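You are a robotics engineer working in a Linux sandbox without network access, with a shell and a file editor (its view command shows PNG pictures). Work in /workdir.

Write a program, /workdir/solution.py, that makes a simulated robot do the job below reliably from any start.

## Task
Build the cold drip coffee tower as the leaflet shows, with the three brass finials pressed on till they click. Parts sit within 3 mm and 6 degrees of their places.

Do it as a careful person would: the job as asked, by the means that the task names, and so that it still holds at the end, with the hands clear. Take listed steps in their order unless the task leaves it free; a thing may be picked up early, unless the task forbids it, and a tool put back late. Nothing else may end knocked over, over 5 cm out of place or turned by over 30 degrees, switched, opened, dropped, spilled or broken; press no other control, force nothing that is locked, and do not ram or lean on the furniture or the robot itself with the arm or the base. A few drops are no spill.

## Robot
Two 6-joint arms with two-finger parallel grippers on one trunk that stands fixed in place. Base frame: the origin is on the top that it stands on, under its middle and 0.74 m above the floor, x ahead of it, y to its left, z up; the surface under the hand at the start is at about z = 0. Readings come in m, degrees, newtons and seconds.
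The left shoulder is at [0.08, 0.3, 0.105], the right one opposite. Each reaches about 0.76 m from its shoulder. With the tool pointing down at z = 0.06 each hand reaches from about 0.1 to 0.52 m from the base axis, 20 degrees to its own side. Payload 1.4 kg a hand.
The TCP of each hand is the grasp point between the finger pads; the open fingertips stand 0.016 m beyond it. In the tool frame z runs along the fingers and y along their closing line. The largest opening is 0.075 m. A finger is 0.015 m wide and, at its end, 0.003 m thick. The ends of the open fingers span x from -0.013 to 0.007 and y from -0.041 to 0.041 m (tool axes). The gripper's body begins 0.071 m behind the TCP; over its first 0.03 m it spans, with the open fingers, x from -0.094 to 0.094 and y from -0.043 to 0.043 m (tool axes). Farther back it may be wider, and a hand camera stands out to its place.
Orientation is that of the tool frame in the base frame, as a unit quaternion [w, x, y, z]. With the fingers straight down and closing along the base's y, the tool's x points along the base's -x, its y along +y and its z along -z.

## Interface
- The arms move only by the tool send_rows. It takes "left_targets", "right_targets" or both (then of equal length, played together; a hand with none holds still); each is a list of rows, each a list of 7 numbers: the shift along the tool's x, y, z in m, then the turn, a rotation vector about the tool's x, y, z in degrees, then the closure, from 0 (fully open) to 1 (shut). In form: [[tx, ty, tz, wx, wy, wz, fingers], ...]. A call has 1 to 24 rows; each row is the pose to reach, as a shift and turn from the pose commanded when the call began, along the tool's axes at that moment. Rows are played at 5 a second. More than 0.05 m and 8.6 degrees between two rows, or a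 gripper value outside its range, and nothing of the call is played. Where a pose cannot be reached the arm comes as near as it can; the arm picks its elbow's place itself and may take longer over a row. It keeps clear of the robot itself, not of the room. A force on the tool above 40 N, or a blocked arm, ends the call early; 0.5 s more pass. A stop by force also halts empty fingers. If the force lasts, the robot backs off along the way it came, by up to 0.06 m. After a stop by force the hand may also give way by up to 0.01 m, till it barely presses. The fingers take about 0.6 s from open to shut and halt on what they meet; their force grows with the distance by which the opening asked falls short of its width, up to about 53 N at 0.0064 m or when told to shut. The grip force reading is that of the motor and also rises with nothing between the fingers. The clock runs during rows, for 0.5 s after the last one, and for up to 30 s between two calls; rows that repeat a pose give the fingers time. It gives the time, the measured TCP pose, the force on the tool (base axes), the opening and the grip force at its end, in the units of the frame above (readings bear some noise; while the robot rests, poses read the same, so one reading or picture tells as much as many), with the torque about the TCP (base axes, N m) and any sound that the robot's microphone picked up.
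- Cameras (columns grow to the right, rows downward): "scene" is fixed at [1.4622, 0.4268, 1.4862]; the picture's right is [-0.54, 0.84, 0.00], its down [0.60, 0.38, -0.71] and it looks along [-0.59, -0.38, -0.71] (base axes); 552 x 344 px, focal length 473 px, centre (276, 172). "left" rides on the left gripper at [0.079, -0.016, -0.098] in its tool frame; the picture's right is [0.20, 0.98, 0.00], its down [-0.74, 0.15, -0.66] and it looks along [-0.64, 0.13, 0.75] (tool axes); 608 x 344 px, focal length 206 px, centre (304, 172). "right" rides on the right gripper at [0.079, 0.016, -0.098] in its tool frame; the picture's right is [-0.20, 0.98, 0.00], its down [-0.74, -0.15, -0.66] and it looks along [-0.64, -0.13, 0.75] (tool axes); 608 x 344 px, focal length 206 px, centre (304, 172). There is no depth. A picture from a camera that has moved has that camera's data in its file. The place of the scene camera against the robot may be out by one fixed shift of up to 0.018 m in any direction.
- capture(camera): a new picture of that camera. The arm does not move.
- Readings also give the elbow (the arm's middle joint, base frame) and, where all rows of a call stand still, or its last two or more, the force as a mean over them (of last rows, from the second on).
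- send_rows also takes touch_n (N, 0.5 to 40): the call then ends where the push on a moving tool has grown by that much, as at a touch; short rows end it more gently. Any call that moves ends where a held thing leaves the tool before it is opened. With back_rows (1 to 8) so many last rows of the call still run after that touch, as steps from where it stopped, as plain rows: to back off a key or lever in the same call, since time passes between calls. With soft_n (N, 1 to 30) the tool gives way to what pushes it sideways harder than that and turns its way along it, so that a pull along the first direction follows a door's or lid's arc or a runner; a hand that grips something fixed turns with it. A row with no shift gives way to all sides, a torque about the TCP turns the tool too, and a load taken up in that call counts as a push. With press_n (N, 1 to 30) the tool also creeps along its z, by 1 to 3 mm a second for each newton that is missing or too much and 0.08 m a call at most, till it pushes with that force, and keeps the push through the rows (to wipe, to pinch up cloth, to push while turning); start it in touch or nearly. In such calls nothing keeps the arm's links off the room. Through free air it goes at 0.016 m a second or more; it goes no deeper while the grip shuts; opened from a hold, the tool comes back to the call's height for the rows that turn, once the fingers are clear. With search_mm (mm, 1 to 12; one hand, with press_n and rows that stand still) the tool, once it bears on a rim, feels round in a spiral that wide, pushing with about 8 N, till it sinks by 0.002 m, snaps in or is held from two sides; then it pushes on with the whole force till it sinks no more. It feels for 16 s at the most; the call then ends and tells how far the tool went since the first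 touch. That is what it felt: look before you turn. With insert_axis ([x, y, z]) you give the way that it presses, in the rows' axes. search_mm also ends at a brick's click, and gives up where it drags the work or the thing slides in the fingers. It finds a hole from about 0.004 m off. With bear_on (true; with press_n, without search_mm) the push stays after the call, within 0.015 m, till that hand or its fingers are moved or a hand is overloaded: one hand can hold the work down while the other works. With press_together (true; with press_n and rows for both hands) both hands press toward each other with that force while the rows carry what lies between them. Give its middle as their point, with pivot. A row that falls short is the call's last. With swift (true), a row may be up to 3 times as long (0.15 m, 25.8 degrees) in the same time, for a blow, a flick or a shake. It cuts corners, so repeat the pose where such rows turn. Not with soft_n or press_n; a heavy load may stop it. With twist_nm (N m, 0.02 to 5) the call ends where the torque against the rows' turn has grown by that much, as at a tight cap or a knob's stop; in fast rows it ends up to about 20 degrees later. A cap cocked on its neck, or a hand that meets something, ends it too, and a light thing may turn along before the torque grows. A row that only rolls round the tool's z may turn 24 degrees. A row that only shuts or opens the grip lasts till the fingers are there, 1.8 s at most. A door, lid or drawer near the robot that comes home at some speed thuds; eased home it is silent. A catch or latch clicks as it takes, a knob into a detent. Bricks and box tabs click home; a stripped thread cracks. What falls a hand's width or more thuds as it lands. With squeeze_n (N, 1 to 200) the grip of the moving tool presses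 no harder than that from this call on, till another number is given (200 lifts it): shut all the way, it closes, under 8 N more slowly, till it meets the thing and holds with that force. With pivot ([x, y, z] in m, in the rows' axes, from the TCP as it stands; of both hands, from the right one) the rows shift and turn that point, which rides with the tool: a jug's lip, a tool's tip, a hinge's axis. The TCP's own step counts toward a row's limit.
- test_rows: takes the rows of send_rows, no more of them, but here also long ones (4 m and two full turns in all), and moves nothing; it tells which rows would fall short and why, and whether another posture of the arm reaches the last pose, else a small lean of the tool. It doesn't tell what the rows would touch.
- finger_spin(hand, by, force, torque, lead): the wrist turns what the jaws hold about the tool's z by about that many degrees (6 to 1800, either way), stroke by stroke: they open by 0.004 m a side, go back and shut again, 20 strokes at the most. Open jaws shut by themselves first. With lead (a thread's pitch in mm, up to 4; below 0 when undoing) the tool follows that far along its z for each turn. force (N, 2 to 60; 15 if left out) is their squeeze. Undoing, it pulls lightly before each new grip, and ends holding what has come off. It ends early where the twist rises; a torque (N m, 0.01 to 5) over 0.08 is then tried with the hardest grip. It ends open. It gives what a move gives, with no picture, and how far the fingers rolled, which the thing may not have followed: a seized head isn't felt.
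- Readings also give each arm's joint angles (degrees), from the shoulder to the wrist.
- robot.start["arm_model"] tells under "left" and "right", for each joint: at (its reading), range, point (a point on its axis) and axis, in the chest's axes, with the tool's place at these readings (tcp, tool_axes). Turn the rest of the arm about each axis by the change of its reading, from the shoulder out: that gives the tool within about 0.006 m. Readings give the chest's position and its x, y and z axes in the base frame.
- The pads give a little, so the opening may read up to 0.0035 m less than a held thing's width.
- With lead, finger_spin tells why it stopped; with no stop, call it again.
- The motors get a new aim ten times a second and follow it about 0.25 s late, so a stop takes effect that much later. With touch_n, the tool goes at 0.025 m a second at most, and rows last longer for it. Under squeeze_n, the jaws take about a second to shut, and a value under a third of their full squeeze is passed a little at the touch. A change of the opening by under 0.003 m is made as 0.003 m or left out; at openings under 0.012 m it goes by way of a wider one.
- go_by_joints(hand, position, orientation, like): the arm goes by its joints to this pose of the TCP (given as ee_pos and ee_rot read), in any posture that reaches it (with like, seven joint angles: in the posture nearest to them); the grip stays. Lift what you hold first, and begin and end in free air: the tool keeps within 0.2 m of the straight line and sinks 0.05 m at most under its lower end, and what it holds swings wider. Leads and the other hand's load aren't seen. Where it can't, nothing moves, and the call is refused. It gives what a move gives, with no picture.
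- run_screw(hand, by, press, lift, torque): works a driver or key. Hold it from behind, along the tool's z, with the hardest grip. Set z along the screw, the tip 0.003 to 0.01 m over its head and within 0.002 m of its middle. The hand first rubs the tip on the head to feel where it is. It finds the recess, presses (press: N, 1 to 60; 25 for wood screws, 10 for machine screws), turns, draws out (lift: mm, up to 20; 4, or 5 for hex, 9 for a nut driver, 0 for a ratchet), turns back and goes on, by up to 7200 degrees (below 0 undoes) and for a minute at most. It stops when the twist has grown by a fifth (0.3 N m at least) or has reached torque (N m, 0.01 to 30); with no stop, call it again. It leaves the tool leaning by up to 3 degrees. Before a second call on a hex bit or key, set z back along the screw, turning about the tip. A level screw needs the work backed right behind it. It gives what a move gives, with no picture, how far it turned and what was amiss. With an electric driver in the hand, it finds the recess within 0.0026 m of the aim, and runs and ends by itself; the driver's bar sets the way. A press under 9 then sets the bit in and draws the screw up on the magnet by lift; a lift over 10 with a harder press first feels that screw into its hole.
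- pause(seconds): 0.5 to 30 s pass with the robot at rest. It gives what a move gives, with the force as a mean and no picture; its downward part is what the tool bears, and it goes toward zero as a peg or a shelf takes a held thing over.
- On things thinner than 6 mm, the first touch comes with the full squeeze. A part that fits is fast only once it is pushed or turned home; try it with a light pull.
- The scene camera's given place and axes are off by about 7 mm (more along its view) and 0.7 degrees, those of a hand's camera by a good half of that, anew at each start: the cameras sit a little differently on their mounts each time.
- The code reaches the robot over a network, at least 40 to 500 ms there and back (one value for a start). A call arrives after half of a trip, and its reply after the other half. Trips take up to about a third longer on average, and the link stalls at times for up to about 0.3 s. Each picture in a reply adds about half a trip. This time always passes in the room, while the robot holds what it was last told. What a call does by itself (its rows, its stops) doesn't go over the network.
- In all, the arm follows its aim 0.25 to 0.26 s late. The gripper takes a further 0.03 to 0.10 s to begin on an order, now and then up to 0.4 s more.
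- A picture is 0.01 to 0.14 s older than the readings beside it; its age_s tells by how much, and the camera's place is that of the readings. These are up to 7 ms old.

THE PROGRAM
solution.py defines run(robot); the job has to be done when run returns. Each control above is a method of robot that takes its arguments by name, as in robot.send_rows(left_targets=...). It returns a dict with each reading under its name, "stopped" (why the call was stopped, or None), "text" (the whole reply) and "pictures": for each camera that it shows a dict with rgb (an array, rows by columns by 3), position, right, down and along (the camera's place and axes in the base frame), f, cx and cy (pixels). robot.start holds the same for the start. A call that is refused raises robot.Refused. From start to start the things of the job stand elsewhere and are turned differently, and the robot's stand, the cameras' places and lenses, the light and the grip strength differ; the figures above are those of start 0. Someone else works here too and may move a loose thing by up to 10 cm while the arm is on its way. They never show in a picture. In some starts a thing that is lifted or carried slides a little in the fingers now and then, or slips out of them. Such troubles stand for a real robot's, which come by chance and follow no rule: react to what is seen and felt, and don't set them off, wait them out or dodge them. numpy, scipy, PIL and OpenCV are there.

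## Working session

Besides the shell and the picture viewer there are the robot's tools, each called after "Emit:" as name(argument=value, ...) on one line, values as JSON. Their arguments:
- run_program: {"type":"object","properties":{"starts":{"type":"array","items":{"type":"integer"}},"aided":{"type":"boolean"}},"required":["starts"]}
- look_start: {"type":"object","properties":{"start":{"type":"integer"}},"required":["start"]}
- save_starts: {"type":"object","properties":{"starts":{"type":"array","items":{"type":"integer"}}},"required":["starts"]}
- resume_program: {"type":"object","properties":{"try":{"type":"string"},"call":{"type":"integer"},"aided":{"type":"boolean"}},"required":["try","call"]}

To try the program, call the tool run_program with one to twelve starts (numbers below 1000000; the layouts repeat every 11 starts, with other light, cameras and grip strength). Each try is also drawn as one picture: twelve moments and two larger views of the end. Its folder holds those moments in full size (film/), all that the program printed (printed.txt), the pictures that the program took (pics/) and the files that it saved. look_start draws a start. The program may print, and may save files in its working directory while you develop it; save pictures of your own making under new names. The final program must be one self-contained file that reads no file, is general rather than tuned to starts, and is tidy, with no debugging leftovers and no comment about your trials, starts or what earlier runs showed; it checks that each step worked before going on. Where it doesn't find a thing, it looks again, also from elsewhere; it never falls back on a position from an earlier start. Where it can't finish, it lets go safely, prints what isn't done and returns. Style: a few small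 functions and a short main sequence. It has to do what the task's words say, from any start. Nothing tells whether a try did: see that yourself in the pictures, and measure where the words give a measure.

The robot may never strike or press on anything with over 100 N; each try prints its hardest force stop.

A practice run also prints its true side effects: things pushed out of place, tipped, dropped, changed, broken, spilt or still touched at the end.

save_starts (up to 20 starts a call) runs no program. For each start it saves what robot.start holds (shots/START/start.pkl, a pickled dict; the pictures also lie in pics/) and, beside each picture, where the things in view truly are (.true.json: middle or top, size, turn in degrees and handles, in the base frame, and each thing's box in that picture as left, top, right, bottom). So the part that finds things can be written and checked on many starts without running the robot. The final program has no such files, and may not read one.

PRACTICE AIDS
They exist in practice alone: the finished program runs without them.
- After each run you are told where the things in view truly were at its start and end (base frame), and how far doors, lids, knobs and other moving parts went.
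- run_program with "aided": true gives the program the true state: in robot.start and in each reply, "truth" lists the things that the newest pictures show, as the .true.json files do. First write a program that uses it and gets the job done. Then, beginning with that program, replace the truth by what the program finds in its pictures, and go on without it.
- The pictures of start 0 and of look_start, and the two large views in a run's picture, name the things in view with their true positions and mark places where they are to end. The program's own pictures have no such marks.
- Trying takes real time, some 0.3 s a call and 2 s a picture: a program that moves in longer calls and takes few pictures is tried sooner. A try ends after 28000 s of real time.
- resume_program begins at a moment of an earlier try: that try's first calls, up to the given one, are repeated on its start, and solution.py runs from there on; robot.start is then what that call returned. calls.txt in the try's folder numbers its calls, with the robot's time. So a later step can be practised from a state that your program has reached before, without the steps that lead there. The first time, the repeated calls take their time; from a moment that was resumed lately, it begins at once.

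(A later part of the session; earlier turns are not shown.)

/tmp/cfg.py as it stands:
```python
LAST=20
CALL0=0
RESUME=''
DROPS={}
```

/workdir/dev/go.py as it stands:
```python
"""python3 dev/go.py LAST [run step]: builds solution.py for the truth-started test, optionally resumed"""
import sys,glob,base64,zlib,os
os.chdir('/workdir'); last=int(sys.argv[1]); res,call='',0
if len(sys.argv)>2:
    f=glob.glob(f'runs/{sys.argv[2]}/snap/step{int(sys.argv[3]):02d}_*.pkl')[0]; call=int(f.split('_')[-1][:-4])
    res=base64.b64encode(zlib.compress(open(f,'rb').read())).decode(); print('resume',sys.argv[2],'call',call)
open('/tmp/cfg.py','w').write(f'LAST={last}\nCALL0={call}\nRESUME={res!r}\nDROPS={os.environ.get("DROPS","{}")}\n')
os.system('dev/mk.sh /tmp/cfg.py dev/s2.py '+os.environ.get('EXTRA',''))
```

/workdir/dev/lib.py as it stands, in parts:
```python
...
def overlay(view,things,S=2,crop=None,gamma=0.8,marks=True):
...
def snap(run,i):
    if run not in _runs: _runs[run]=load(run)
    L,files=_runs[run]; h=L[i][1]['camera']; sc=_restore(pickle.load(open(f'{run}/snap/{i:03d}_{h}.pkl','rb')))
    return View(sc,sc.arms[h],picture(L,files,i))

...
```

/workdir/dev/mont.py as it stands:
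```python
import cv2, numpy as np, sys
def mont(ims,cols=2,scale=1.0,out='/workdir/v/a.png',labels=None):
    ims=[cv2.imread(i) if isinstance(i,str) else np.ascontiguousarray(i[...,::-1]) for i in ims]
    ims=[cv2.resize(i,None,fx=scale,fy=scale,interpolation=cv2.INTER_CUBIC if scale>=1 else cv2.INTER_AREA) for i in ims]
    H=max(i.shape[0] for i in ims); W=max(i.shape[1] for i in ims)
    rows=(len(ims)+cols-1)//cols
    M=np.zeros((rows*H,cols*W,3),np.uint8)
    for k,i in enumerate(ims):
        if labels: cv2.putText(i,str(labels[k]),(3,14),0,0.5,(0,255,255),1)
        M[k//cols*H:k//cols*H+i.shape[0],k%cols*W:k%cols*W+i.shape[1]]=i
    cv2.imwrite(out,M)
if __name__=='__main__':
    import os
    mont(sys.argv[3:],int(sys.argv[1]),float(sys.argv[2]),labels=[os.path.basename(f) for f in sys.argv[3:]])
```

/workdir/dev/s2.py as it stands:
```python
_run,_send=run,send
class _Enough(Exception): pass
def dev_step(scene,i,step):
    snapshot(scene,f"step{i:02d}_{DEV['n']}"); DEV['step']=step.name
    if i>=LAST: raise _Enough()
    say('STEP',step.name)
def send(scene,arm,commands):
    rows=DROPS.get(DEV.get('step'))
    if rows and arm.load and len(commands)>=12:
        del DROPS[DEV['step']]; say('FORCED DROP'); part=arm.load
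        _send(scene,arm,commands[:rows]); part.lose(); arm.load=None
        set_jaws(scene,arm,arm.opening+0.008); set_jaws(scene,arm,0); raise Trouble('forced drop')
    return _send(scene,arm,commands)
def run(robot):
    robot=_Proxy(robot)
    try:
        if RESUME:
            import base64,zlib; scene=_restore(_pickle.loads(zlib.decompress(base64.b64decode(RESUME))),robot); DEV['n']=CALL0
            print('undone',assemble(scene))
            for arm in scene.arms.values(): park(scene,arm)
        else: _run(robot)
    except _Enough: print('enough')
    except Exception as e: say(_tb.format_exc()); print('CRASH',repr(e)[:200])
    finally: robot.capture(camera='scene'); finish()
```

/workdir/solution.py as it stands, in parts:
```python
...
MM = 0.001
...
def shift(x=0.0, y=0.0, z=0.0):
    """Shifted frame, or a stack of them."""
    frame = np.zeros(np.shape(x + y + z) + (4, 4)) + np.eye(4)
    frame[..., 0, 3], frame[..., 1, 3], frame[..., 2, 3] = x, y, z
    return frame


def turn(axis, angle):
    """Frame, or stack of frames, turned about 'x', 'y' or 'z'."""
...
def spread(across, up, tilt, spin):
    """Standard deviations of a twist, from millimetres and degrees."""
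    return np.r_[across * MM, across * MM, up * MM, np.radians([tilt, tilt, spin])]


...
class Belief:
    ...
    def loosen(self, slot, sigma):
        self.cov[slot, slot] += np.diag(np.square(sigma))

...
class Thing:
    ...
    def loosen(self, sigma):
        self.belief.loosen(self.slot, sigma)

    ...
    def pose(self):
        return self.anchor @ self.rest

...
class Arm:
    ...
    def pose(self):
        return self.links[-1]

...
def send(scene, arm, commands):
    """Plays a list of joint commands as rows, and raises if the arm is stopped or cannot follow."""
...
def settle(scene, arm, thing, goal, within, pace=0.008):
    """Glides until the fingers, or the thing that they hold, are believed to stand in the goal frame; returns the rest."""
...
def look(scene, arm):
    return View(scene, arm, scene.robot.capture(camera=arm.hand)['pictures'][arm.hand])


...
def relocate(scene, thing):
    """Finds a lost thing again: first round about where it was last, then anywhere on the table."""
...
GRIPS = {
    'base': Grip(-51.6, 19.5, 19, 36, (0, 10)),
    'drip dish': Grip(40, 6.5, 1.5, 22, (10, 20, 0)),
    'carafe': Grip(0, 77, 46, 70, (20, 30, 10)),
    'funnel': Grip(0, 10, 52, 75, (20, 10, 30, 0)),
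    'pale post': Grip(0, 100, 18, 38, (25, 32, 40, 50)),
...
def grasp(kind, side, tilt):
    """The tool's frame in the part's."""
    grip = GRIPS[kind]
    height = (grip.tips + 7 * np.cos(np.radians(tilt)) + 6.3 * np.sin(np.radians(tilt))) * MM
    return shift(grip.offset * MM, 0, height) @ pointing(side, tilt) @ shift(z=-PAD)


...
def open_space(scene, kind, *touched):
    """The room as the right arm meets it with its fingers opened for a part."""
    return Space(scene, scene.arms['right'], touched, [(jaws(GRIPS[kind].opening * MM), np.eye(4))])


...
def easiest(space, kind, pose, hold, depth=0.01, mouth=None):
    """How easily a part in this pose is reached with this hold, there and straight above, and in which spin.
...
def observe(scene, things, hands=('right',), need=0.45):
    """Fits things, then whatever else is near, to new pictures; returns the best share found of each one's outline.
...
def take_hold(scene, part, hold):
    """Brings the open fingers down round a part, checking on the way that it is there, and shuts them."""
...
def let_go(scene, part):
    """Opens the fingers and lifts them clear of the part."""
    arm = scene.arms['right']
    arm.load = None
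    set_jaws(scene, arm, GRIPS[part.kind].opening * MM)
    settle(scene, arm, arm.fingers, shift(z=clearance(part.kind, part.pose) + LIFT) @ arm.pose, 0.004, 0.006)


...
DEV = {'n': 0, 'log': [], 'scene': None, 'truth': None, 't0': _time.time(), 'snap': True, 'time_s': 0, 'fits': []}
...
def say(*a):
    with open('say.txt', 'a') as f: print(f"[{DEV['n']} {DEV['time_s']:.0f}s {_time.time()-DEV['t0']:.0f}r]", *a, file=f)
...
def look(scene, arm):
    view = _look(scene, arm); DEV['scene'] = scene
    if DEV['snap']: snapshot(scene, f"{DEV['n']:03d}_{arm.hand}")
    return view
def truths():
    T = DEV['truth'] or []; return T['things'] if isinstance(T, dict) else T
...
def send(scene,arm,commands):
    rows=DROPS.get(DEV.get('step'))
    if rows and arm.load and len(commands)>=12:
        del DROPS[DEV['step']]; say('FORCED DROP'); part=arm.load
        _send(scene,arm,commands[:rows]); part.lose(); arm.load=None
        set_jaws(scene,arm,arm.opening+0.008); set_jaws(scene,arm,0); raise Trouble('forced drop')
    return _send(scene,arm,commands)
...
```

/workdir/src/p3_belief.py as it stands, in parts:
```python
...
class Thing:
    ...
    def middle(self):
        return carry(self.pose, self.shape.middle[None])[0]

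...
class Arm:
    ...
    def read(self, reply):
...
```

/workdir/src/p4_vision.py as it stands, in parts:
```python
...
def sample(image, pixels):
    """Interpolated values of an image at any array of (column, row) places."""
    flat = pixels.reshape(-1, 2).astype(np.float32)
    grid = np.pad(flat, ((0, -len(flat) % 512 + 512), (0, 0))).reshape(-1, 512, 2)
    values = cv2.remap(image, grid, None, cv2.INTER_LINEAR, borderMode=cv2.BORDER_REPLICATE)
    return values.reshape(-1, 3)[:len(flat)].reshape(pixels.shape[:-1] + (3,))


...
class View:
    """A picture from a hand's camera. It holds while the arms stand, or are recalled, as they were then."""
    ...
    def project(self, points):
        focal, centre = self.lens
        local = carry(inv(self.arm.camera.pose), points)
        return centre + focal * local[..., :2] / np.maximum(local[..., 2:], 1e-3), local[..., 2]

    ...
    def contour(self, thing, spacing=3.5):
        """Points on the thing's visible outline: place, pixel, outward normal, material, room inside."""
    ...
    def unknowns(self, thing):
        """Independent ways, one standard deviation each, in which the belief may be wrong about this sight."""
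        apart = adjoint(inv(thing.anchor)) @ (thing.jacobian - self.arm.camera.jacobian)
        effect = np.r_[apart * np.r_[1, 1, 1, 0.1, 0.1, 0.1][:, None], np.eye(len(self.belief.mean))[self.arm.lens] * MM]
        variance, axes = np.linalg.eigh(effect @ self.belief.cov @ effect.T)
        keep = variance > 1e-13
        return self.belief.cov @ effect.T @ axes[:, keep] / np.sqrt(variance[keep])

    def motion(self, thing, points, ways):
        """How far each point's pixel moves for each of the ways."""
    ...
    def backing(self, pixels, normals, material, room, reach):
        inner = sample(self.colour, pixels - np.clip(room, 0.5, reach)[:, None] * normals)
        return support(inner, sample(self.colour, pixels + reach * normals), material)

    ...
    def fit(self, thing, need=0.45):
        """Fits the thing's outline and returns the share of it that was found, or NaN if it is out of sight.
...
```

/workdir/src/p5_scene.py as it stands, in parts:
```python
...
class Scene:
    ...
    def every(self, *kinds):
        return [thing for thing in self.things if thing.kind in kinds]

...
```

View /workdir/v/a.png

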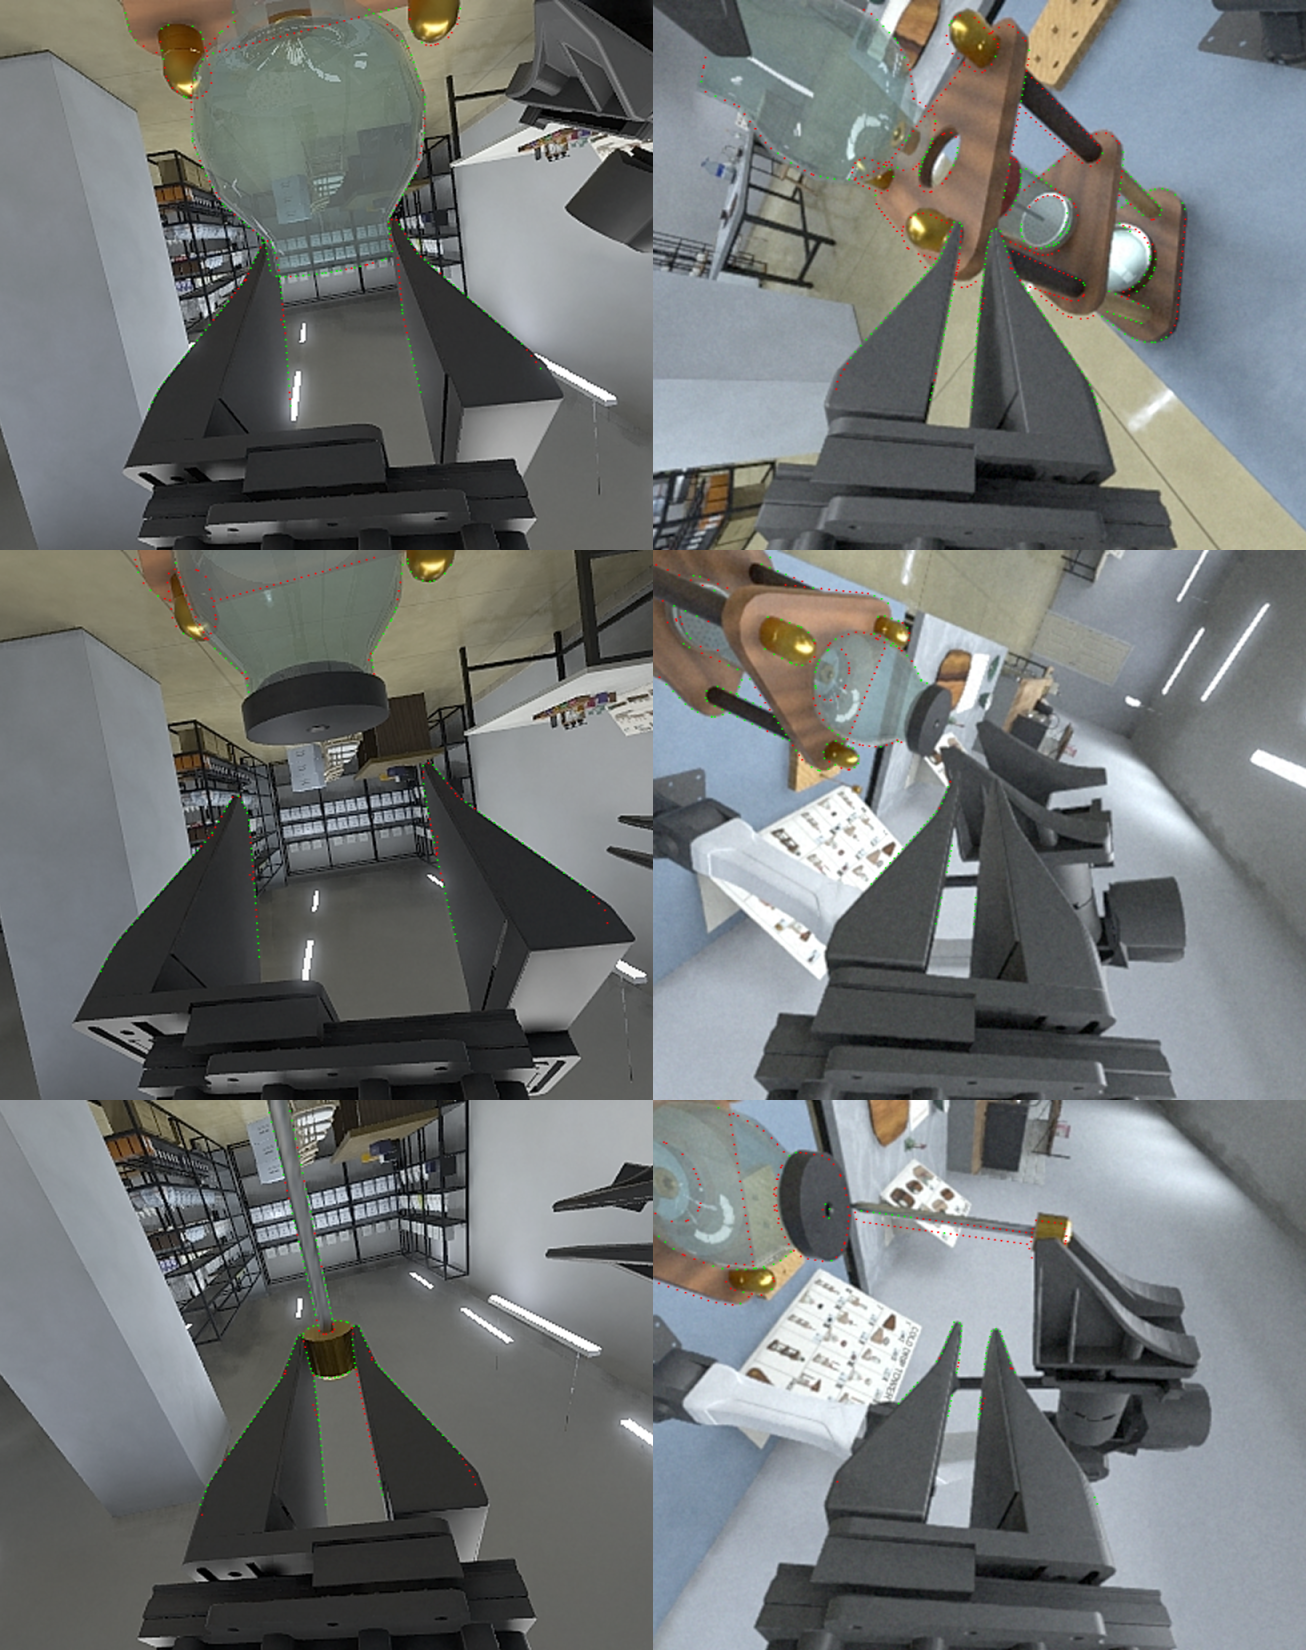

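```bash
cd /workdir; export OMP_NUM_THREADS=1 OPENBLAS_NUM_THREADS=1; python3 - <<'E'
exec(open('/workdir/dev/lib.py').read())
run='runs/025_start27'; ims=[]
for k in range(4):
    v=snap(run,746); sc=v.scene; R=sc.arms['right']; lid,=sc.every('lid'); nd=R.load
    v0=View(sc,R,snap(run,745).picture)
    for w in (v0,v):
        for a in dict.fromkeys([w.arm,R]): print(round(w.fit(a.fingers),2),end=' ')
    if k==0: ims.append(overlay(v,[lid,nd,R.fingers],5,(130,0,330,110)))
    print('right',v0.fit(nd),end=' ')
    print('left',v.fit(nd,0.45 if k<2 else 0),v.fit(lid,0.45 if k<2 else 0))
    if k in(1,2,3): ims.append(overlay(v,[lid,nd,R.fingers],5,(130,0,330,110)))
mont(ims,2,0.7)
P,uv,n,m,room=v.contour(lid); print(np.c_[uv,sample(v.colour,uv-2*n),sample(v.colour,uv+2*n),v.backing(uv,n,m,room,2)].round(2)[::3])
E
```

```text
0.7 0.87 0.83 right 0.8035714285714286 left 0.26530612244897955 0.24
0.7 0.87 0.85 right 0.8292134831460676 left 0.27631578947368424 0.22
0.7 0.87 0.85 right 0.8048780487804879 left 0.22697368421052633 0.8367346938775511
0.7 0.87 0.83 right 0.8102678571428572 left 0.2653061224489796 0.86
[[180.13  75.49   0.09  -0.12  -1.43   0.09  -0.28  -0.24   0.94]
 [177.58  56.54   0.09  -0.19  -1.26   0.08  -0.29  -0.21   0.72]
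 [221.49  54.17   0.06  -0.08  -0.88   0.09  -0.09   0.09   0.97]
 [198.08  97.7    0.08  -0.08  -0.98  -0.    -0.    -0.14   0.97]
 [197.94  31.96   0.08  -0.18  -1.08  -0.     0.    -0.05   0.77]
 [222.41  58.49   0.06  -0.09  -0.89   0.09  -0.09   0.09   0.97]
 [219.06  46.53   0.07  -0.11  -0.86   0.08  -0.1    0.     0.96]
 [179.38  67.53   0.08  -0.19  -1.39   0.07  -0.27  -0.33   0.66]
 [194.08  31.5    0.12  -0.18  -1.01   0.01  -0.    -0.06   0.78]
 [180.53  45.28   0.09  -0.17  -1.34  -0.05  -0.1   -0.29   0.81]
 [189.01  92.03   0.09  -0.12  -1.3    0.23  -0.35  -0.04   0.96]
 [183.16  38.77   0.07  -0.21  -1.38  -0.03  -0.1   -0.38   0.54]
 [184.26  84.42   0.07  -0.11  -1.43   0.11  -0.27  -0.33   0.95]
 [211.48  35.49   0.1   -0.07  -0.85   0.08  -0.1   -0.62   0.74]
 [223.32  75.29   0.1   -0.07  -0.92   0.08  -0.08  -0.31   0.94]
 [209.39  63.74   0.09  -0.09  -0.95   0.07  -0.1   -1.56   0.94]
 [211.97  71.2    0.1   -0.08  -0.91   0.08  -0.08  -1.16   0.75]]
```

View /workdir/v/a.png

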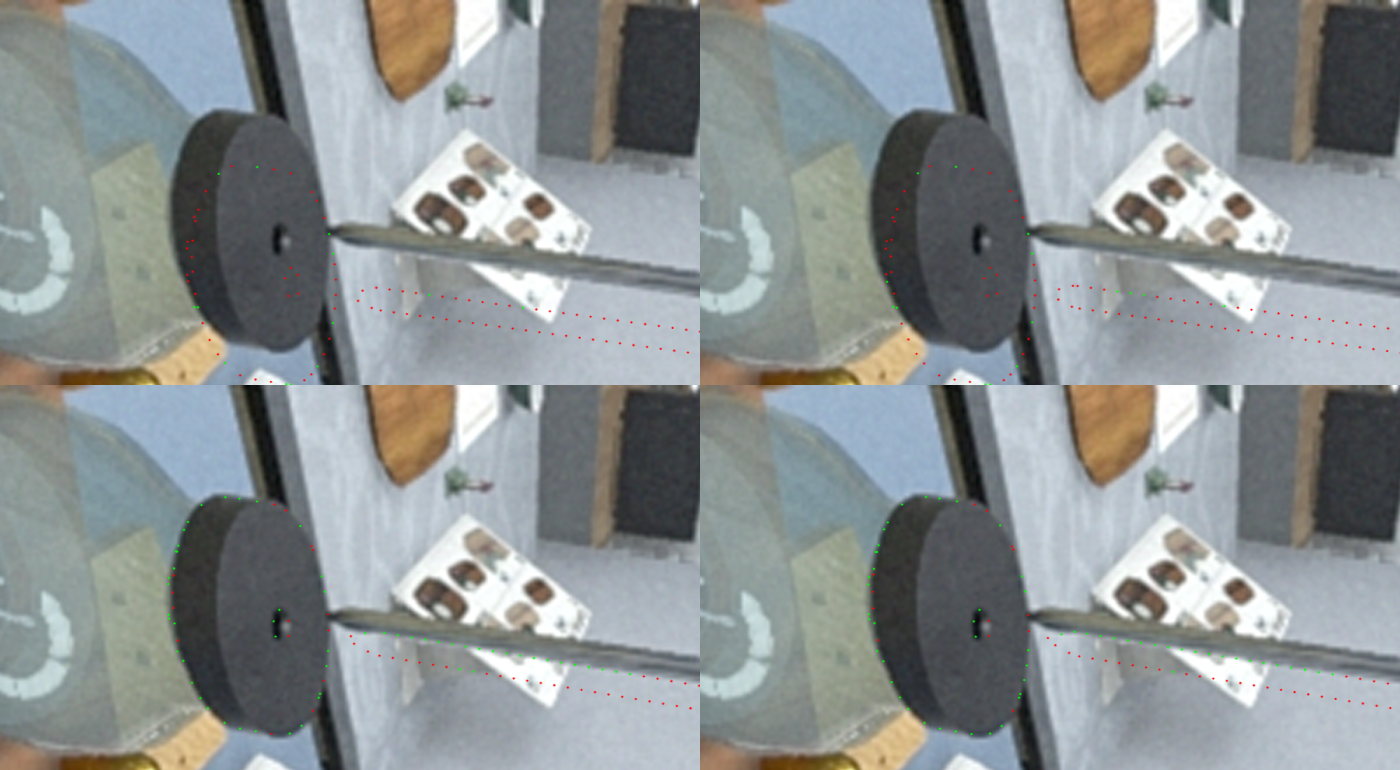

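```bash
cd /workdir; export OMP_NUM_THREADS=1 OPENBLAS_NUM_THREADS=1; python3 - <<'E'
exec(open('/workdir/dev/lib.py').read())
run='runs/025_start27'; ims=[]
v=snap(run,746); sc=v.scene; R=sc.arms['right']; L=v.arm; lid,=sc.every('lid'); nd=R.load
def rep(t):
    ways=v.unknowns(t); P=v.contour(t)[0]; m=v.motion(t,P,ways); return np.sqrt((m**2).sum(2).mean(0)).round(1)
def st(): print('lid',v.project(lid.middle[None])[0],'needle',v.project(nd.middle[None])[0],'sd lid',rep(lid),'fing',rep(R.fingers), len(v.contour(R.fingers)[0]))
st(); ims.append(overlay(v,[lid,nd,R.fingers],4,(130,20,480,220)))
print(v.fit(L.fingers)); st()
print(v.fit(R.fingers)); st(); ims.append(overlay(v,[lid,nd,R.fingers],4,(130,20,480,220)))
mont(ims,1,0.8)
for a in (R,L): print(a.hand,a.joints,sc.belief.mean[a.errors].round(2),np.sqrt(np.diag(sc.belief.cov)[a.errors]).round(2),sep='\n')
E
```

```text
lid [[198.9081  68.1105]] needle [[288.1504  80.0188]] sd lid [7.2 6.3] fing [6.7 7. ] 37
0.873015873015873
lid [[198.9089  68.1   ]] needle [[288.1556  80.0089]] sd lid [7.2 6.3] fing [6.7 7. ] 37
0.8571428571428571
lid [[204.2543  79.3615]] needle [[290.555   92.2413]] sd lid [3.4 3. ] fing [0.4 0.7] 35
right
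[  7.  -12.3  44.1  66.4  90.3  -3. ]
[ 0.13 -0.37 -0.56  1.16  1.1   3.15  0.    0.08  0.04  0.37  0.31  0.    0.   -0.04  0.    0.03  0.07  0.26 -0.21 -0.22 -0.08  0.02  0.28 -0.16]
[0.32 0.32 0.62 0.52 0.25 0.33 0.   0.04 0.09 0.23 0.84 0.13 0.   0.16 0.   0.11 0.29 0.34 0.33 0.28 0.24 0.29 0.43 0.37]
left
[  48.1   31.6   25.1   45.3   39.7 -103.2]
[ 0.14 -0.59 -0.05 -3.03  1.58 -0.52  0.    0.05  0.04  0.05 -0.13  0.    0.    0.47  0.   -0.01  0.12  0.17 -0.58  0.04 -0.01 -0.06  0.46 -0.02]
[0.34 0.58 0.93 0.9  0.42 0.4  0.   0.05 0.16 0.37 0.9  0.12 0.   0.25 0.   0.12 0.38 0.31 0.29 0.26 0.24 0.29 0.42 0.38]
```

View /workdir/v/a.png

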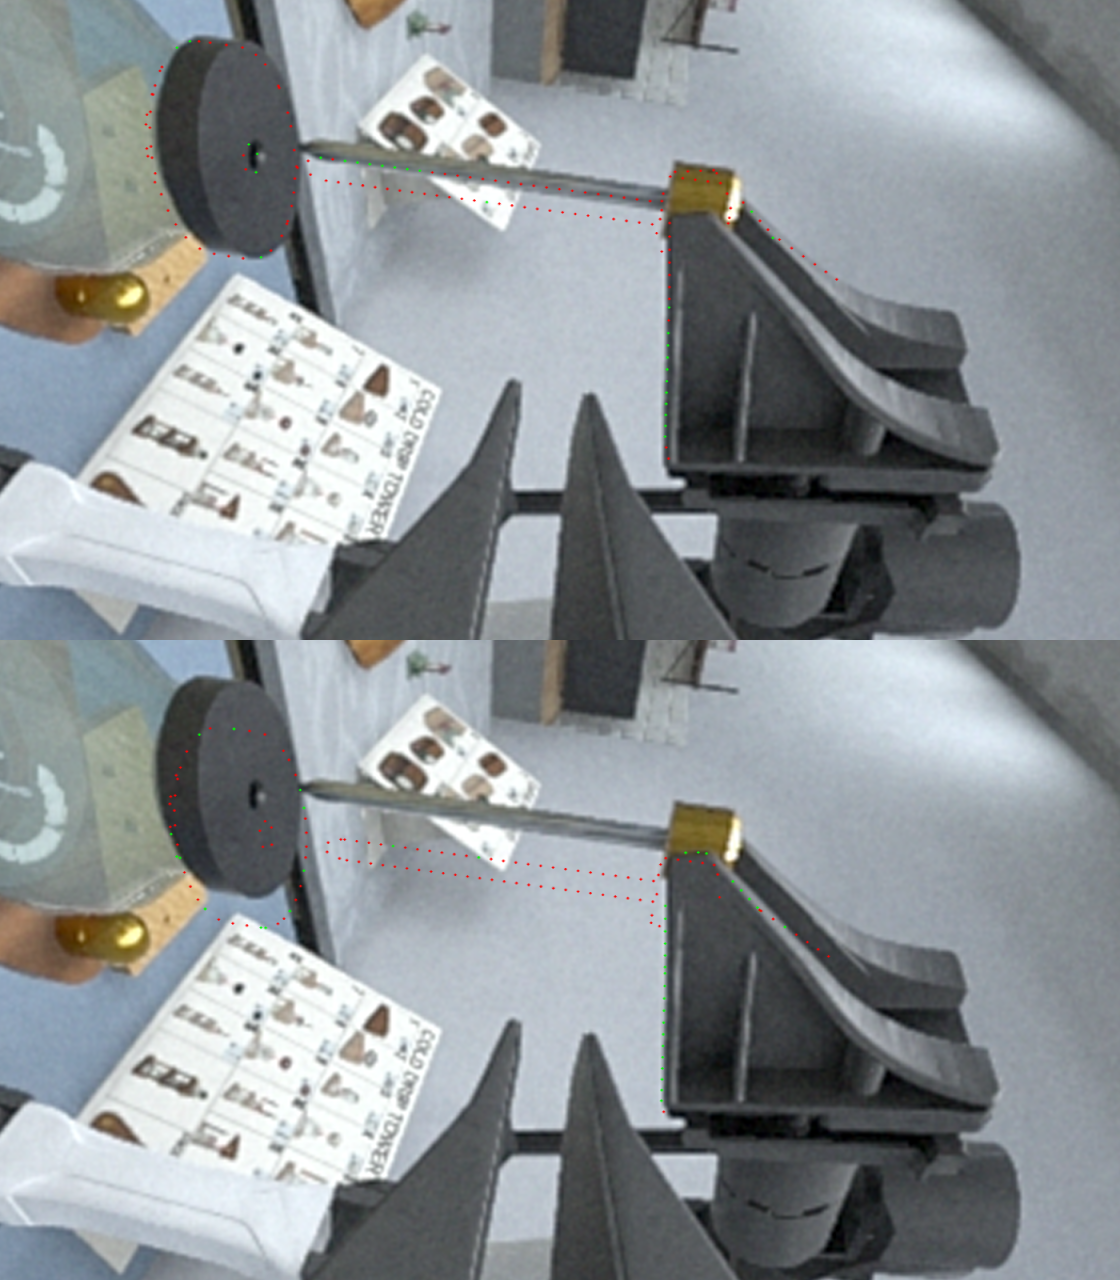

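```bash
cd /workdir; cat dev/mk.sh; cat > /tmp/x1.py <<'E'

def assemble(scene):
    arm=scene.arms['right']; DEV['snap']=False
    combos=[(tips,ahead) for tips in (1.5,3.5) for ahead in (-1.5,0,1.5,3)]*2
    for k,(tips,ahead) in enumerate(combos):
      try:
        GRIPS['shelf']=GRIPS['shelf']._replace(tips=tips)
        opts=[]
        for side in (90,-90):
            hold=turn('z',side)@shift(x=ahead*MM)@turn('z',-side)@grasp('shelf',side,43)
            for part in scene.every('shelf'):
                if part.known:
                    e,spin=easiest(open_space(scene,'shelf',part),'shelf',part.pose,hold); opts.append((e,part,spin,hold))
        e,part,spin,hold=max(opts,key=lambda o:o[0]); part.rest=part.rest@spin; pose=part.pose
        take_hold(scene,part,hold); o0=arm.opening; tool=arm.pose
        settle(scene,arm,arm.fingers,shift(z=0.03)@tool,0.003,0.004); send(scene,arm,[arm.command]*6)
        look(scene,arm)
        T=min([t for t in truths() if t['name']=='tower shelf'],key=lambda t:norm(np.array(t['centre'][:2])-pose[:2,3]))
        say('RESULT',tips,ahead,round(o0*1000,1),round(arm.opening*1000,1),T.get('tilt'),arm.reply['right_grip_force'])
        settle(scene,arm,arm.fingers,shift(z=0.001)@tool,0.002,0.004)
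        part.loosen(spread(5,0,0,5)); let_go(scene,part); observe(scene,[part])
      except Trouble as t:
        say('TROUBLE',t)
        for part in scene.every('shelf'):
            if not part.known: relocate(scene,part)
    return []
E
EXTRA=/tmp/x1.py python3 dev/go.py 20; tail -5 solution.py
```

```text
#!/bin/bash
cd /workdir; cat src/p*.py dev/wrap.py "$@" > solution.py; python3 -m py_compile solution.py
      except Trouble as t:
        say('TROUBLE',t)
        for part in scene.every('shelf'):
            if not part.known: relocate(scene,part)
    return []
```

Emit:
run_program(starts=[31,33,27,29], aided=true)

```text
start 31: the program ran to its end; ended at 581 s after 322 calls; force stops 0; side effects: none; picture: runs/026_start31/film.png
truly, at the start (base frame, m): tower base middle [0.232, -0.283, 0.012], turned 93.0 degrees; drip dish middle [0.286, -0.115, 0.008], turned 79.0 degrees; small carafe middle [0.176, -0.121, 0.044], turned 112.0 degrees; white funnel middle [-0.048, -0.234, 0.012], turned 69.0 degrees; pale post middle [0.249, -0.635, 0.091], turned 100.0 degrees; dark post middle [0.257, -0.684, 0.091], turned 100.0 degrees; pale post middle [0.2, -0.643, 0.091], turned 100.0 degrees; dark post middle [0.208, -0.693, 0.091], turned 100.0 degrees; pale post middle [0.15, -0.652, 0.091], turned 100.0 degrees; dark post middle [0.159, -0.701, 0.091], turned 100.0 degrees; tower shelf middle [0.284, -0.476, 0.006], turned 93.0 degrees; tower shelf middle [0.074, -0.477, 0.006], turned 86.0 degrees; coffee cylinder middle [0.313, 0.005, 0.048], turned 85.0 degrees; steel filter middle [0.198, 0.001, 0.031], turned 101.0 degrees; water globe middle [0.316, 0.106, 0.049], turned 82.0 degrees; globe lid middle [0.077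, 0.082, 0.009], turned 75.0 degrees
truly, at the end (base frame, m): tower base middle [0.232, -0.283, 0.012], turned 93.0 degrees; drip dish middle [0.286, -0.115, 0.008], turned 79.0 degrees; small carafe middle [0.176, -0.121, 0.044], turned 112.0 degrees; white funnel middle [-0.048, -0.234, 0.012], turned 69.0 degrees; pale post middle [0.249, -0.635, 0.091], turned 100.0 degrees; dark post middle [0.257, -0.684, 0.091], turned 100.0 degrees; pale post middle [0.2, -0.643, 0.091], turned 100.0 degrees; dark post middle [0.208, -0.693, 0.091], turned 100.0 degrees; pale post middle [0.15, -0.652, 0.091], turned 100.0 degrees; dark post middle [0.159, -0.701, 0.091], turned 100.0 degrees; tower shelf middle [0.304, -0.481, 0.006], turned 89.0 degrees; tower shelf middle [0.063, -0.53, 0.006], turned 89.0 degrees; coffee cylinder middle [0.313, 0.005, 0.048], turned 85.0 degrees; steel filter middle [0.198, 0.001, 0.031], turned 101.0 degrees; red spreader middle [0.106, -0.008, 0.01], turned 100.0 degrees; water globe middle [0.316, 0.106, 0.049], turned 82.0 degrees
The tower is built.
cpu 65 real 304

start 33: the program ran to its end; ended at 385 s after 299 calls; force stops 0; side effects: none; picture: runs/026_start33/film.png
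truly, at the start (base frame, m): tower base middle [0.26, -0.222, 0.012], turned 88.0 degrees; drip dish middle [0.482, -0.194, 0.008], turned 124.0 degrees; small carafe middle [0.336, -0.058, 0.044], turned 60.0 degrees; white funnel middle [0.221, -0.066, 0.012], turned 111.0 degrees; pale post middle [0.345, -0.621, 0.091], turned 77.0 degrees; dark post middle [0.334, -0.67, 0.091], turned 77.0 degrees; pale post middle [0.297, -0.61, 0.091], turned 77.0 degrees; dark post middle [0.285, -0.659, 0.091], turned 77.0 degrees; pale post middle [0.248, -0.599, 0.091], turned 77.0 degrees; dark post middle [0.237, -0.647, 0.091], turned 77.0 degrees; tower shelf middle [0.448, -0.403, 0.006], turned 79.0 degrees; tower shelf middle [0.228, -0.442, 0.006], turned 87.0 degrees; coffee cylinder middle [0.463, -0.049, 0.048], turned 75.0 degrees; steel filter middle [0.334, 0.062, 0.031], turned 105.0 degrees; red spreader middle [0.189, 0.04, 0.01], turned 107.0 degrees; water globe middle [0.433, 0.149, 0.049], turned 73.0 degrees
truly, at the end (base frame, m): tower base middle [0.26, -0.222, 0.012], turned 88.0 degrees; drip dish middle [0.482, -0.194, 0.008], turned 124.0 degrees; small carafe middle [0.336, -0.058, 0.044], turned 60.0 degrees; white funnel middle [0.221, -0.066, 0.012], turned 111.0 degrees; pale post middle [0.345, -0.621, 0.091], turned 77.0 degrees; dark post middle [0.334, -0.67, 0.091], turned 77.0 degrees; pale post middle [0.297, -0.61, 0.091], turned 77.0 degrees; dark post middle [0.285, -0.659, 0.091], turned 77.0 degrees; pale post middle [0.248, -0.599, 0.091], turned 77.0 degrees; dark post middle [0.237, -0.647, 0.091], turned 77.0 degrees; tower shelf middle [0.498, -0.442, 0.006], turned 76.0 degrees; tower shelf middle [0.228,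 -0.442, 0.006], turned 87.0 degrees; coffee cylinder middle [0.463, -0.049, 0.048], turned 75.0 degrees; steel filter middle [0.334, 0.062, 0.031], turned 105.0 degrees; red spreader middle [0.189, 0.04, 0.01], turned 107.0 degrees; water globe middle [0.433, 0.149, 0.049], turned 73.0 degrees
The tower is built.
cpu 39 real 232

start 27: the program ran to its end; ended at 429 s after 313 calls; force stops 0; side effects: none; picture: runs/026_start27/film.png
truly, at the start (base frame, m): tower base middle [0.231, -0.28, 0.012], turned 100.0 degrees; drip dish middle [0.335, -0.112, 0.008], turned 84.0 degrees; pale post middle [0.164, -0.597, 0.091], turned 92.0 degrees; dark post middle [0.166, -0.647, 0.091], turned 92.0 degrees; pale post middle [0.114, -0.599, 0.091], turned 92.0 degrees; dark post middle [0.116, -0.649, 0.091], turned 92.0 degrees; pale post middle [0.064, -0.6, 0.091], turned 92.0 degrees; dark post middle [0.066, -0.65, 0.091], turned 92.0 degrees; tower shelf middle [0.299, -0.496, 0.006], turned 87.0 degrees; tower shelf middle [0.108, -0.475, 0.006], turned 90.0 degrees; coffee cylinder middle [0.314, -0.013, 0.048], turned 93.0 degrees; steel filter middle [0.21, 0.017, 0.031], turned 78.0 degrees; red spreader middle [0.1, -0.004, 0.01], turned 118.0 degrees; water globe middle [0.325, 0.098, 0.049], turned 62.0 degrees; globe lid middle [0.105, 0.079, 0.009], turned 90.0 degrees; drip needle middle [0.018, -0.653, 0.065], turned 92.0 degrees
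truly, at the end (base frame, m): tower base middle [0.231, -0.28, 0.012], turned 100.0 degrees; drip dish middle [0.335, -0.112, 0.008], turned 84.0 degrees; small carafe middle [0.196, -0.09, 0.044], turned 98.0 degrees; white funnel middle [0.003, -0.172, 0.012], turned 61.0 degrees; pale post middle [0.164, -0.597, 0.091], turned 92.0 degrees; dark post middle [0.166, -0.647, 0.091], turned 92.0 degrees; pale post middle [0.114, -0.599, 0.091], turned 92.0 degrees; dark post middle [0.116, -0.649, 0.091], turned 92.0 degrees; pale post middle [0.064, -0.6, 0.091], turned 92.0 degrees; dark post middle [0.066, -0.65, 0.091], turned 92.0 degrees; tower shelf middle [0.277, -0.58, 0.006], turned 86.0 degrees; tower shelf middle [0.108, -0.475, 0.006], turned 90.0 degrees; coffee cylinder middle [0.314, -0.013, 0.048], turned 93.0 degrees; steel filter middle [0.21, 0.017, 0.031], turned 78.0 degrees; red spreader middle [0.1, -0.004, 0.01], turned 118.0 degrees; water globe middle [0.325, 0.098, 0.049], turned 62.0 degrees
The tower is built.
cpu 46 real 244

start 29: the program ran to its end; ended at 392 s after 301 calls; force stops 0; side effects: none; picture: runs/026_start29/film.png
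truly, at the start (base frame, m): tower base middle [0.26, -0.216, 0.012], turned 96.0 degrees; drip dish middle [0.404, -0.051, 0.008], turned 74.0 degrees; small carafe middle [0.438, -0.177, 0.044], turned 86.0 degrees; white funnel middle [0.19, -0.057, 0.012], turned 87.0 degrees; pale post middle [0.305, -0.578, 0.091], turned 120.0 degrees; dark post middle [0.33, -0.621, 0.091], turned 120.0 degrees; pale post middle [0.262, -0.603, 0.091], turned 120.0 degrees; dark post middle [0.287, -0.646, 0.091], turned 120.0 degrees; pale post middle [0.219, -0.628, 0.091], turned 120.0 degrees; dark post middle [0.244, -0.671, 0.091], turned 120.0 degrees; tower shelf middle [0.447, -0.346, 0.006], turned 83.0 degrees; tower shelf middle [0.226, -0.43, 0.006], turned 97.0 degrees; coffee cylinder middle [0.488, 0.07, 0.048], turned 94.0 degrees; steel filter middle [0.371, 0.051, 0.031], turned 117.0 degrees; red spreader middle [0.27, 0.026, 0.01], turned 60.0 degrees; water globe middle [0.47, 0.159, 0.049], turned 88.0 degrees
truly, at the end (base frame, m): tower base middle [0.26, -0.216, 0.012], turned 96.0 degrees; drip dish middle [0.404, -0.051, 0.008], turned 74.0 degrees; small carafe middle [0.438, -0.177, 0.044], turned 86.0 degrees; white funnel middle [0.19, -0.057, 0.012], turned 87.0 degrees; pale post middle [0.305, -0.578, 0.091], turned 120.0 degrees; dark post middle [0.33, -0.621, 0.091], turned 120.0 degrees; pale post middle [0.262, -0.603, 0.091], turned 120.0 degrees; dark post middle [0.287, -0.646, 0.091], turned 120.0 degrees; pale post middle [0.219, -0.628, 0.091], turned 120.0 degrees; dark post middle [0.244, -0.671, 0.091], turned 120.0 degrees; tower shelf middle [0.482, -0.391, 0.006], turned 76.0 degrees; tower shelf middle [0.226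, -0.43, 0.006], turned 97.0 degrees; coffee cylinder middle [0.488, 0.07, 0.048], turned 94.0 degrees; steel filter middle [0.371, 0.051, 0.031], turned 117.0 degrees; red spreader middle [0.27, 0.026, 0.01], turned 60.0 degrees; water globe middle [0.47, 0.159, 0.049], turned 88.0 degrees
The tower is built.
cpu 39 real 221
```

```bash
cd /workdir; for r in runs/026*; do grep "RESULT\|TROUBLE" $r/say.txt | cut -d' ' -f5- | sort -s -k1,1n -k2,2n | awk '{printf "%s/%s: %s>%s t%s g%s\n",$1,$2,$3,$4,$5,$6}' > /tmp/$(basename $r).txt; done; paste /tmp/026_start*.txt | column -t
```

```text
bash: column: command not found
```

```bash
cd /workdir; paste /tmp/026_start*.txt | expand -t 36
```

```text
1.5/-1.5: 36.0>35.8 t2 g49.8        1.5/-1.5: 35.7>35.7 t0 g60.0        stopped/in: row>7 t(right ghand):   stopped/in: row>8 t(right ghand):
1.5/-1.5: 35.8>35.8 t1 g50.7        1.5/-1.5: 36.1>36.0 t1 g60.6        1.5/-1.5: 36.0>35.6 t1 g57.9        1.5/-1.5: 35.9>35.7 t1 g53.1
1.5/0: 36.1>34.8 t20 g50.9          1.5/0: 35.9>35.8 t0 g60.0           1.5/-1.5: 36.0>35.6 t1 g56.2        1.5/-1.5: 35.8>35.8 t0 g52.5
1.5/0: 36.2>35.2 t18 g45.3          1.5/0: 36.2>36.1 t1 g59.9           1.5/0: 35.6>35.6 t0 g57.9           1.5/0: 35.8>35.8 t0 g52.8
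1.5/1.5: 36.2>35.2 t18 g45.2        1.5/1.5: 36.3>36.3 t1 g59.9         1.5/0: 36.0>34.8 t19 g50.7          1.5/0: 36.1>34.8 t19 g52.6
1.5/1.5: 36.5>35.6 t10 g45.9        1.5/1.5: 36.4>36.3 t2 g59.1         1.5/1.5: 36.4>35.2 t15 g58.3        1.5/1.5: 36.3>35.2 t18 g47.6
1.5/3: 36.4>35.8 t8 g47.6           1.5/3: 36.7>36.7 t1 g59.4           1.5/1.5: 36.0>35.2 t18 g51.5        1.5/1.5: 36.3>35.2 t19 g53.5
1.5/3: 36.6>35.6 t15 g50.9          1.5/3: 36.6>36.5 t2 g59.6           1.5/3: 36.4>35.6 t10 g53.3          1.5/3: 36.5>35.7 t17 g52.8
3.5/-1.5: 35.8>35.8 t0 g50.7        3.5/-1.5: 36.1>36.0 t1 g60.7        1.5/3: 36.8>35.6 t16 g52.4          1.5/3: 36.6>35.7 t15 g48.0
3.5/-1.5: 35.6>35.6 t0 g50.8        3.5/-1.5: 35.8>35.7 t0 g59.5        3.5/-1.5: 35.6>35.6 t0 g57.2        3.5/-1.5: 35.8>35.7 t0 g52.5
3.5/0: 35.5>35.5 t0 g51.1           3.5/0: 36.1>36.0 t1 g58.9           3.5/0: 34.4>33.6 t3 g57.8           3.5/-1.5: 33.5>33.4 t1 g53.3
3.5/0: 36.0>35.2 t16 g46.3          3.5/0: 33.6>33.5 t1 g60.4           3.5/0: 34.0>33.6 t2 g55.5           3.5/0: 36.0>34.8 t17 g52.9
3.5/1.5: 33.8>33.6 t2 g49.3         3.5/1.5: 36.4>36.3 t1 g59.5         3.5/1.5: 35.6>33.6 t4 g57.4         3.5/0: 33.7>33.6 t2 g53.0
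3.5/1.5: 33.7>33.5 t2 g49.0         3.5/1.5: 36.2>36.2 t1 g59.4         3.5/1.5: 33.2>33.2 t1 g58.4         3.5/1.5: 36.1>33.4 t8 g53.4
3.5/3: 36.5>35.9 t7 g47.1           3.5/3: 36.3>36.2 t1 g59.5           3.5/3: 33.2>33.2 t1 g57.5           3.5/3: 33.5>33.4 t1 g52.5
3.5/3: 36.2>35.5 t15 g47.2          3.5/3: 36.4>36.3 t1 g60.0           3.5/3: 33.2>33.2 t0 g58.3           3.5/3: 36.6>35.7 t14 g53.5
```

```bash
cd /workdir; grep -B3 -A2 "STOPPED" runs/026*/say.txt | cut -c1-260; sed -i 's/combos=.*/combos=[(tilt,ahead) for tilt in (43,35,25) for ahead in (-1,-2.2,-3.5)]*2; tips=2/; s/for k,(tips,ahead)/for k,(tilt,ahead)/; s/side,43)/side,tilt)/; s/say(.RESULT.,tips/say("RESULT",tilt/' /tmp/x1.py; EXTRA=/tmp/x1.py python3 dev/go.py 20; awk '/STEP lower/{p=1} /STEP coffee/{p=0} p' runs/025_start29/say.txt | cut -c1-200 | head -12
```

```text
runs/026_start31/say.txt-[120 277s 177r] pick [0.71] [-0.7  0.4 28.3 -0.7  5.   5.1]
runs/026_start31/say.txt-[122 279s 178r] pick [0.56] [ 1.4 -1.8  7.6 -2.6 -2.  -8.8]
runs/026_start31/say.txt-[126 285s 179r] closed 0.0336 [ 1.5  2.   2.4 10.5 -7.2  4.4]
runs/026_start31/say.txt:[127 287s 180r] STOPPED stopped in row 7 (right hand): the held thing left the tool; the commanded pose is now the measured one
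runs/026_start31/say.txt-[127 287s 180r] TROUBLE stopped in row 7 (right hand): the held thing left the tool; the commanded pose is now the measured one
runs/026_start31/say.txt-[130 290s 182r] pick [0.72] [-2.1  2.7 27.7 -0.1  3.1  4.1]
--
runs/026_start33/say.txt-[132 202s 141r] pick [0.74] [-0.  -0.1 28.5 -4.9 -5.4 -1.5]
runs/026_start33/say.txt-[134 203s 142r] pick [0.75] [-0.4  1.6 10.3  1.4 -0.4 -4. ]
runs/026_start33/say.txt-[136 205s 143r] closed 0.0362 [ 0.3  0.  -0.3 -3.1 -0.8  4.2]
runs/026_start33/say.txt:[137 208s 144r] STOPPED stopped in row 8 (right hand): the held thing left the tool; the commanded pose is now the measured one
runs/026_start33/say.txt-[137 208s 144r] TROUBLE stopped in row 8 (right hand): the held thing left the tool; the commanded pose is now the measured one
runs/026_start33/say.txt-[140 210s 145r] pick [0.74] [ 3.  -1.7 27.9  1.7 -1.2 59.1]
[260 414s 406r] STEP lower shelf
[261 420s 408r] choose shelf [25.      0.8654  0.9988] [ 0.2431 -0.4283  0.    ] 0
[264 426s 411r] pick [0.79] [-0.8 -0.8 30.6  8.4  3.5  0.5]
[266 427s 412r] pick [0.66] [-0.8  0.6 10.3  1.6  0.7 -1.4]
[270 431s 413r] STOPPED stopped in row 1 (right hand): the force on the tool passed its limit at 40 N (the readings are from after the stop); the commanded pose is now the measured one
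[270 431s 413r] TROUBLE lower shelf stopped in row 1 (right hand): the force on the tool passed its limit at 40 N (the readings are from after the stop); the commanded pose is now the measured one 
[273 435s 415r] choose shelf [25.      0.8739  1.0022] [ 0.2421 -0.4286  0.    ] 0
[276 437s 416r] pick [0.76] [ 0.7  1.6 28.7  3.6  2.1 27.5]
[278 438s 417r] pick [0.68] [ 0.1  0.8 10.8 -0.9  3.8  4.7]
[281 442s 418r] closed 0.0353 [-0.2 -0.7  0.9 -4.6  4.6  3.6]
[283 444s 420r] lifted 0.0352 [0.61] [-1.1 -0.4  0.5  7.7  2.9 24.6]
[287 455s 428r] hover [ nan 0.79 0.6  0.78] [ 2.2 -0.8 65.5] 4.1 sd [0.4 0.4 0.3] lag [ 0.   0.1 -0.4  0.  -0.3  0. ]
```

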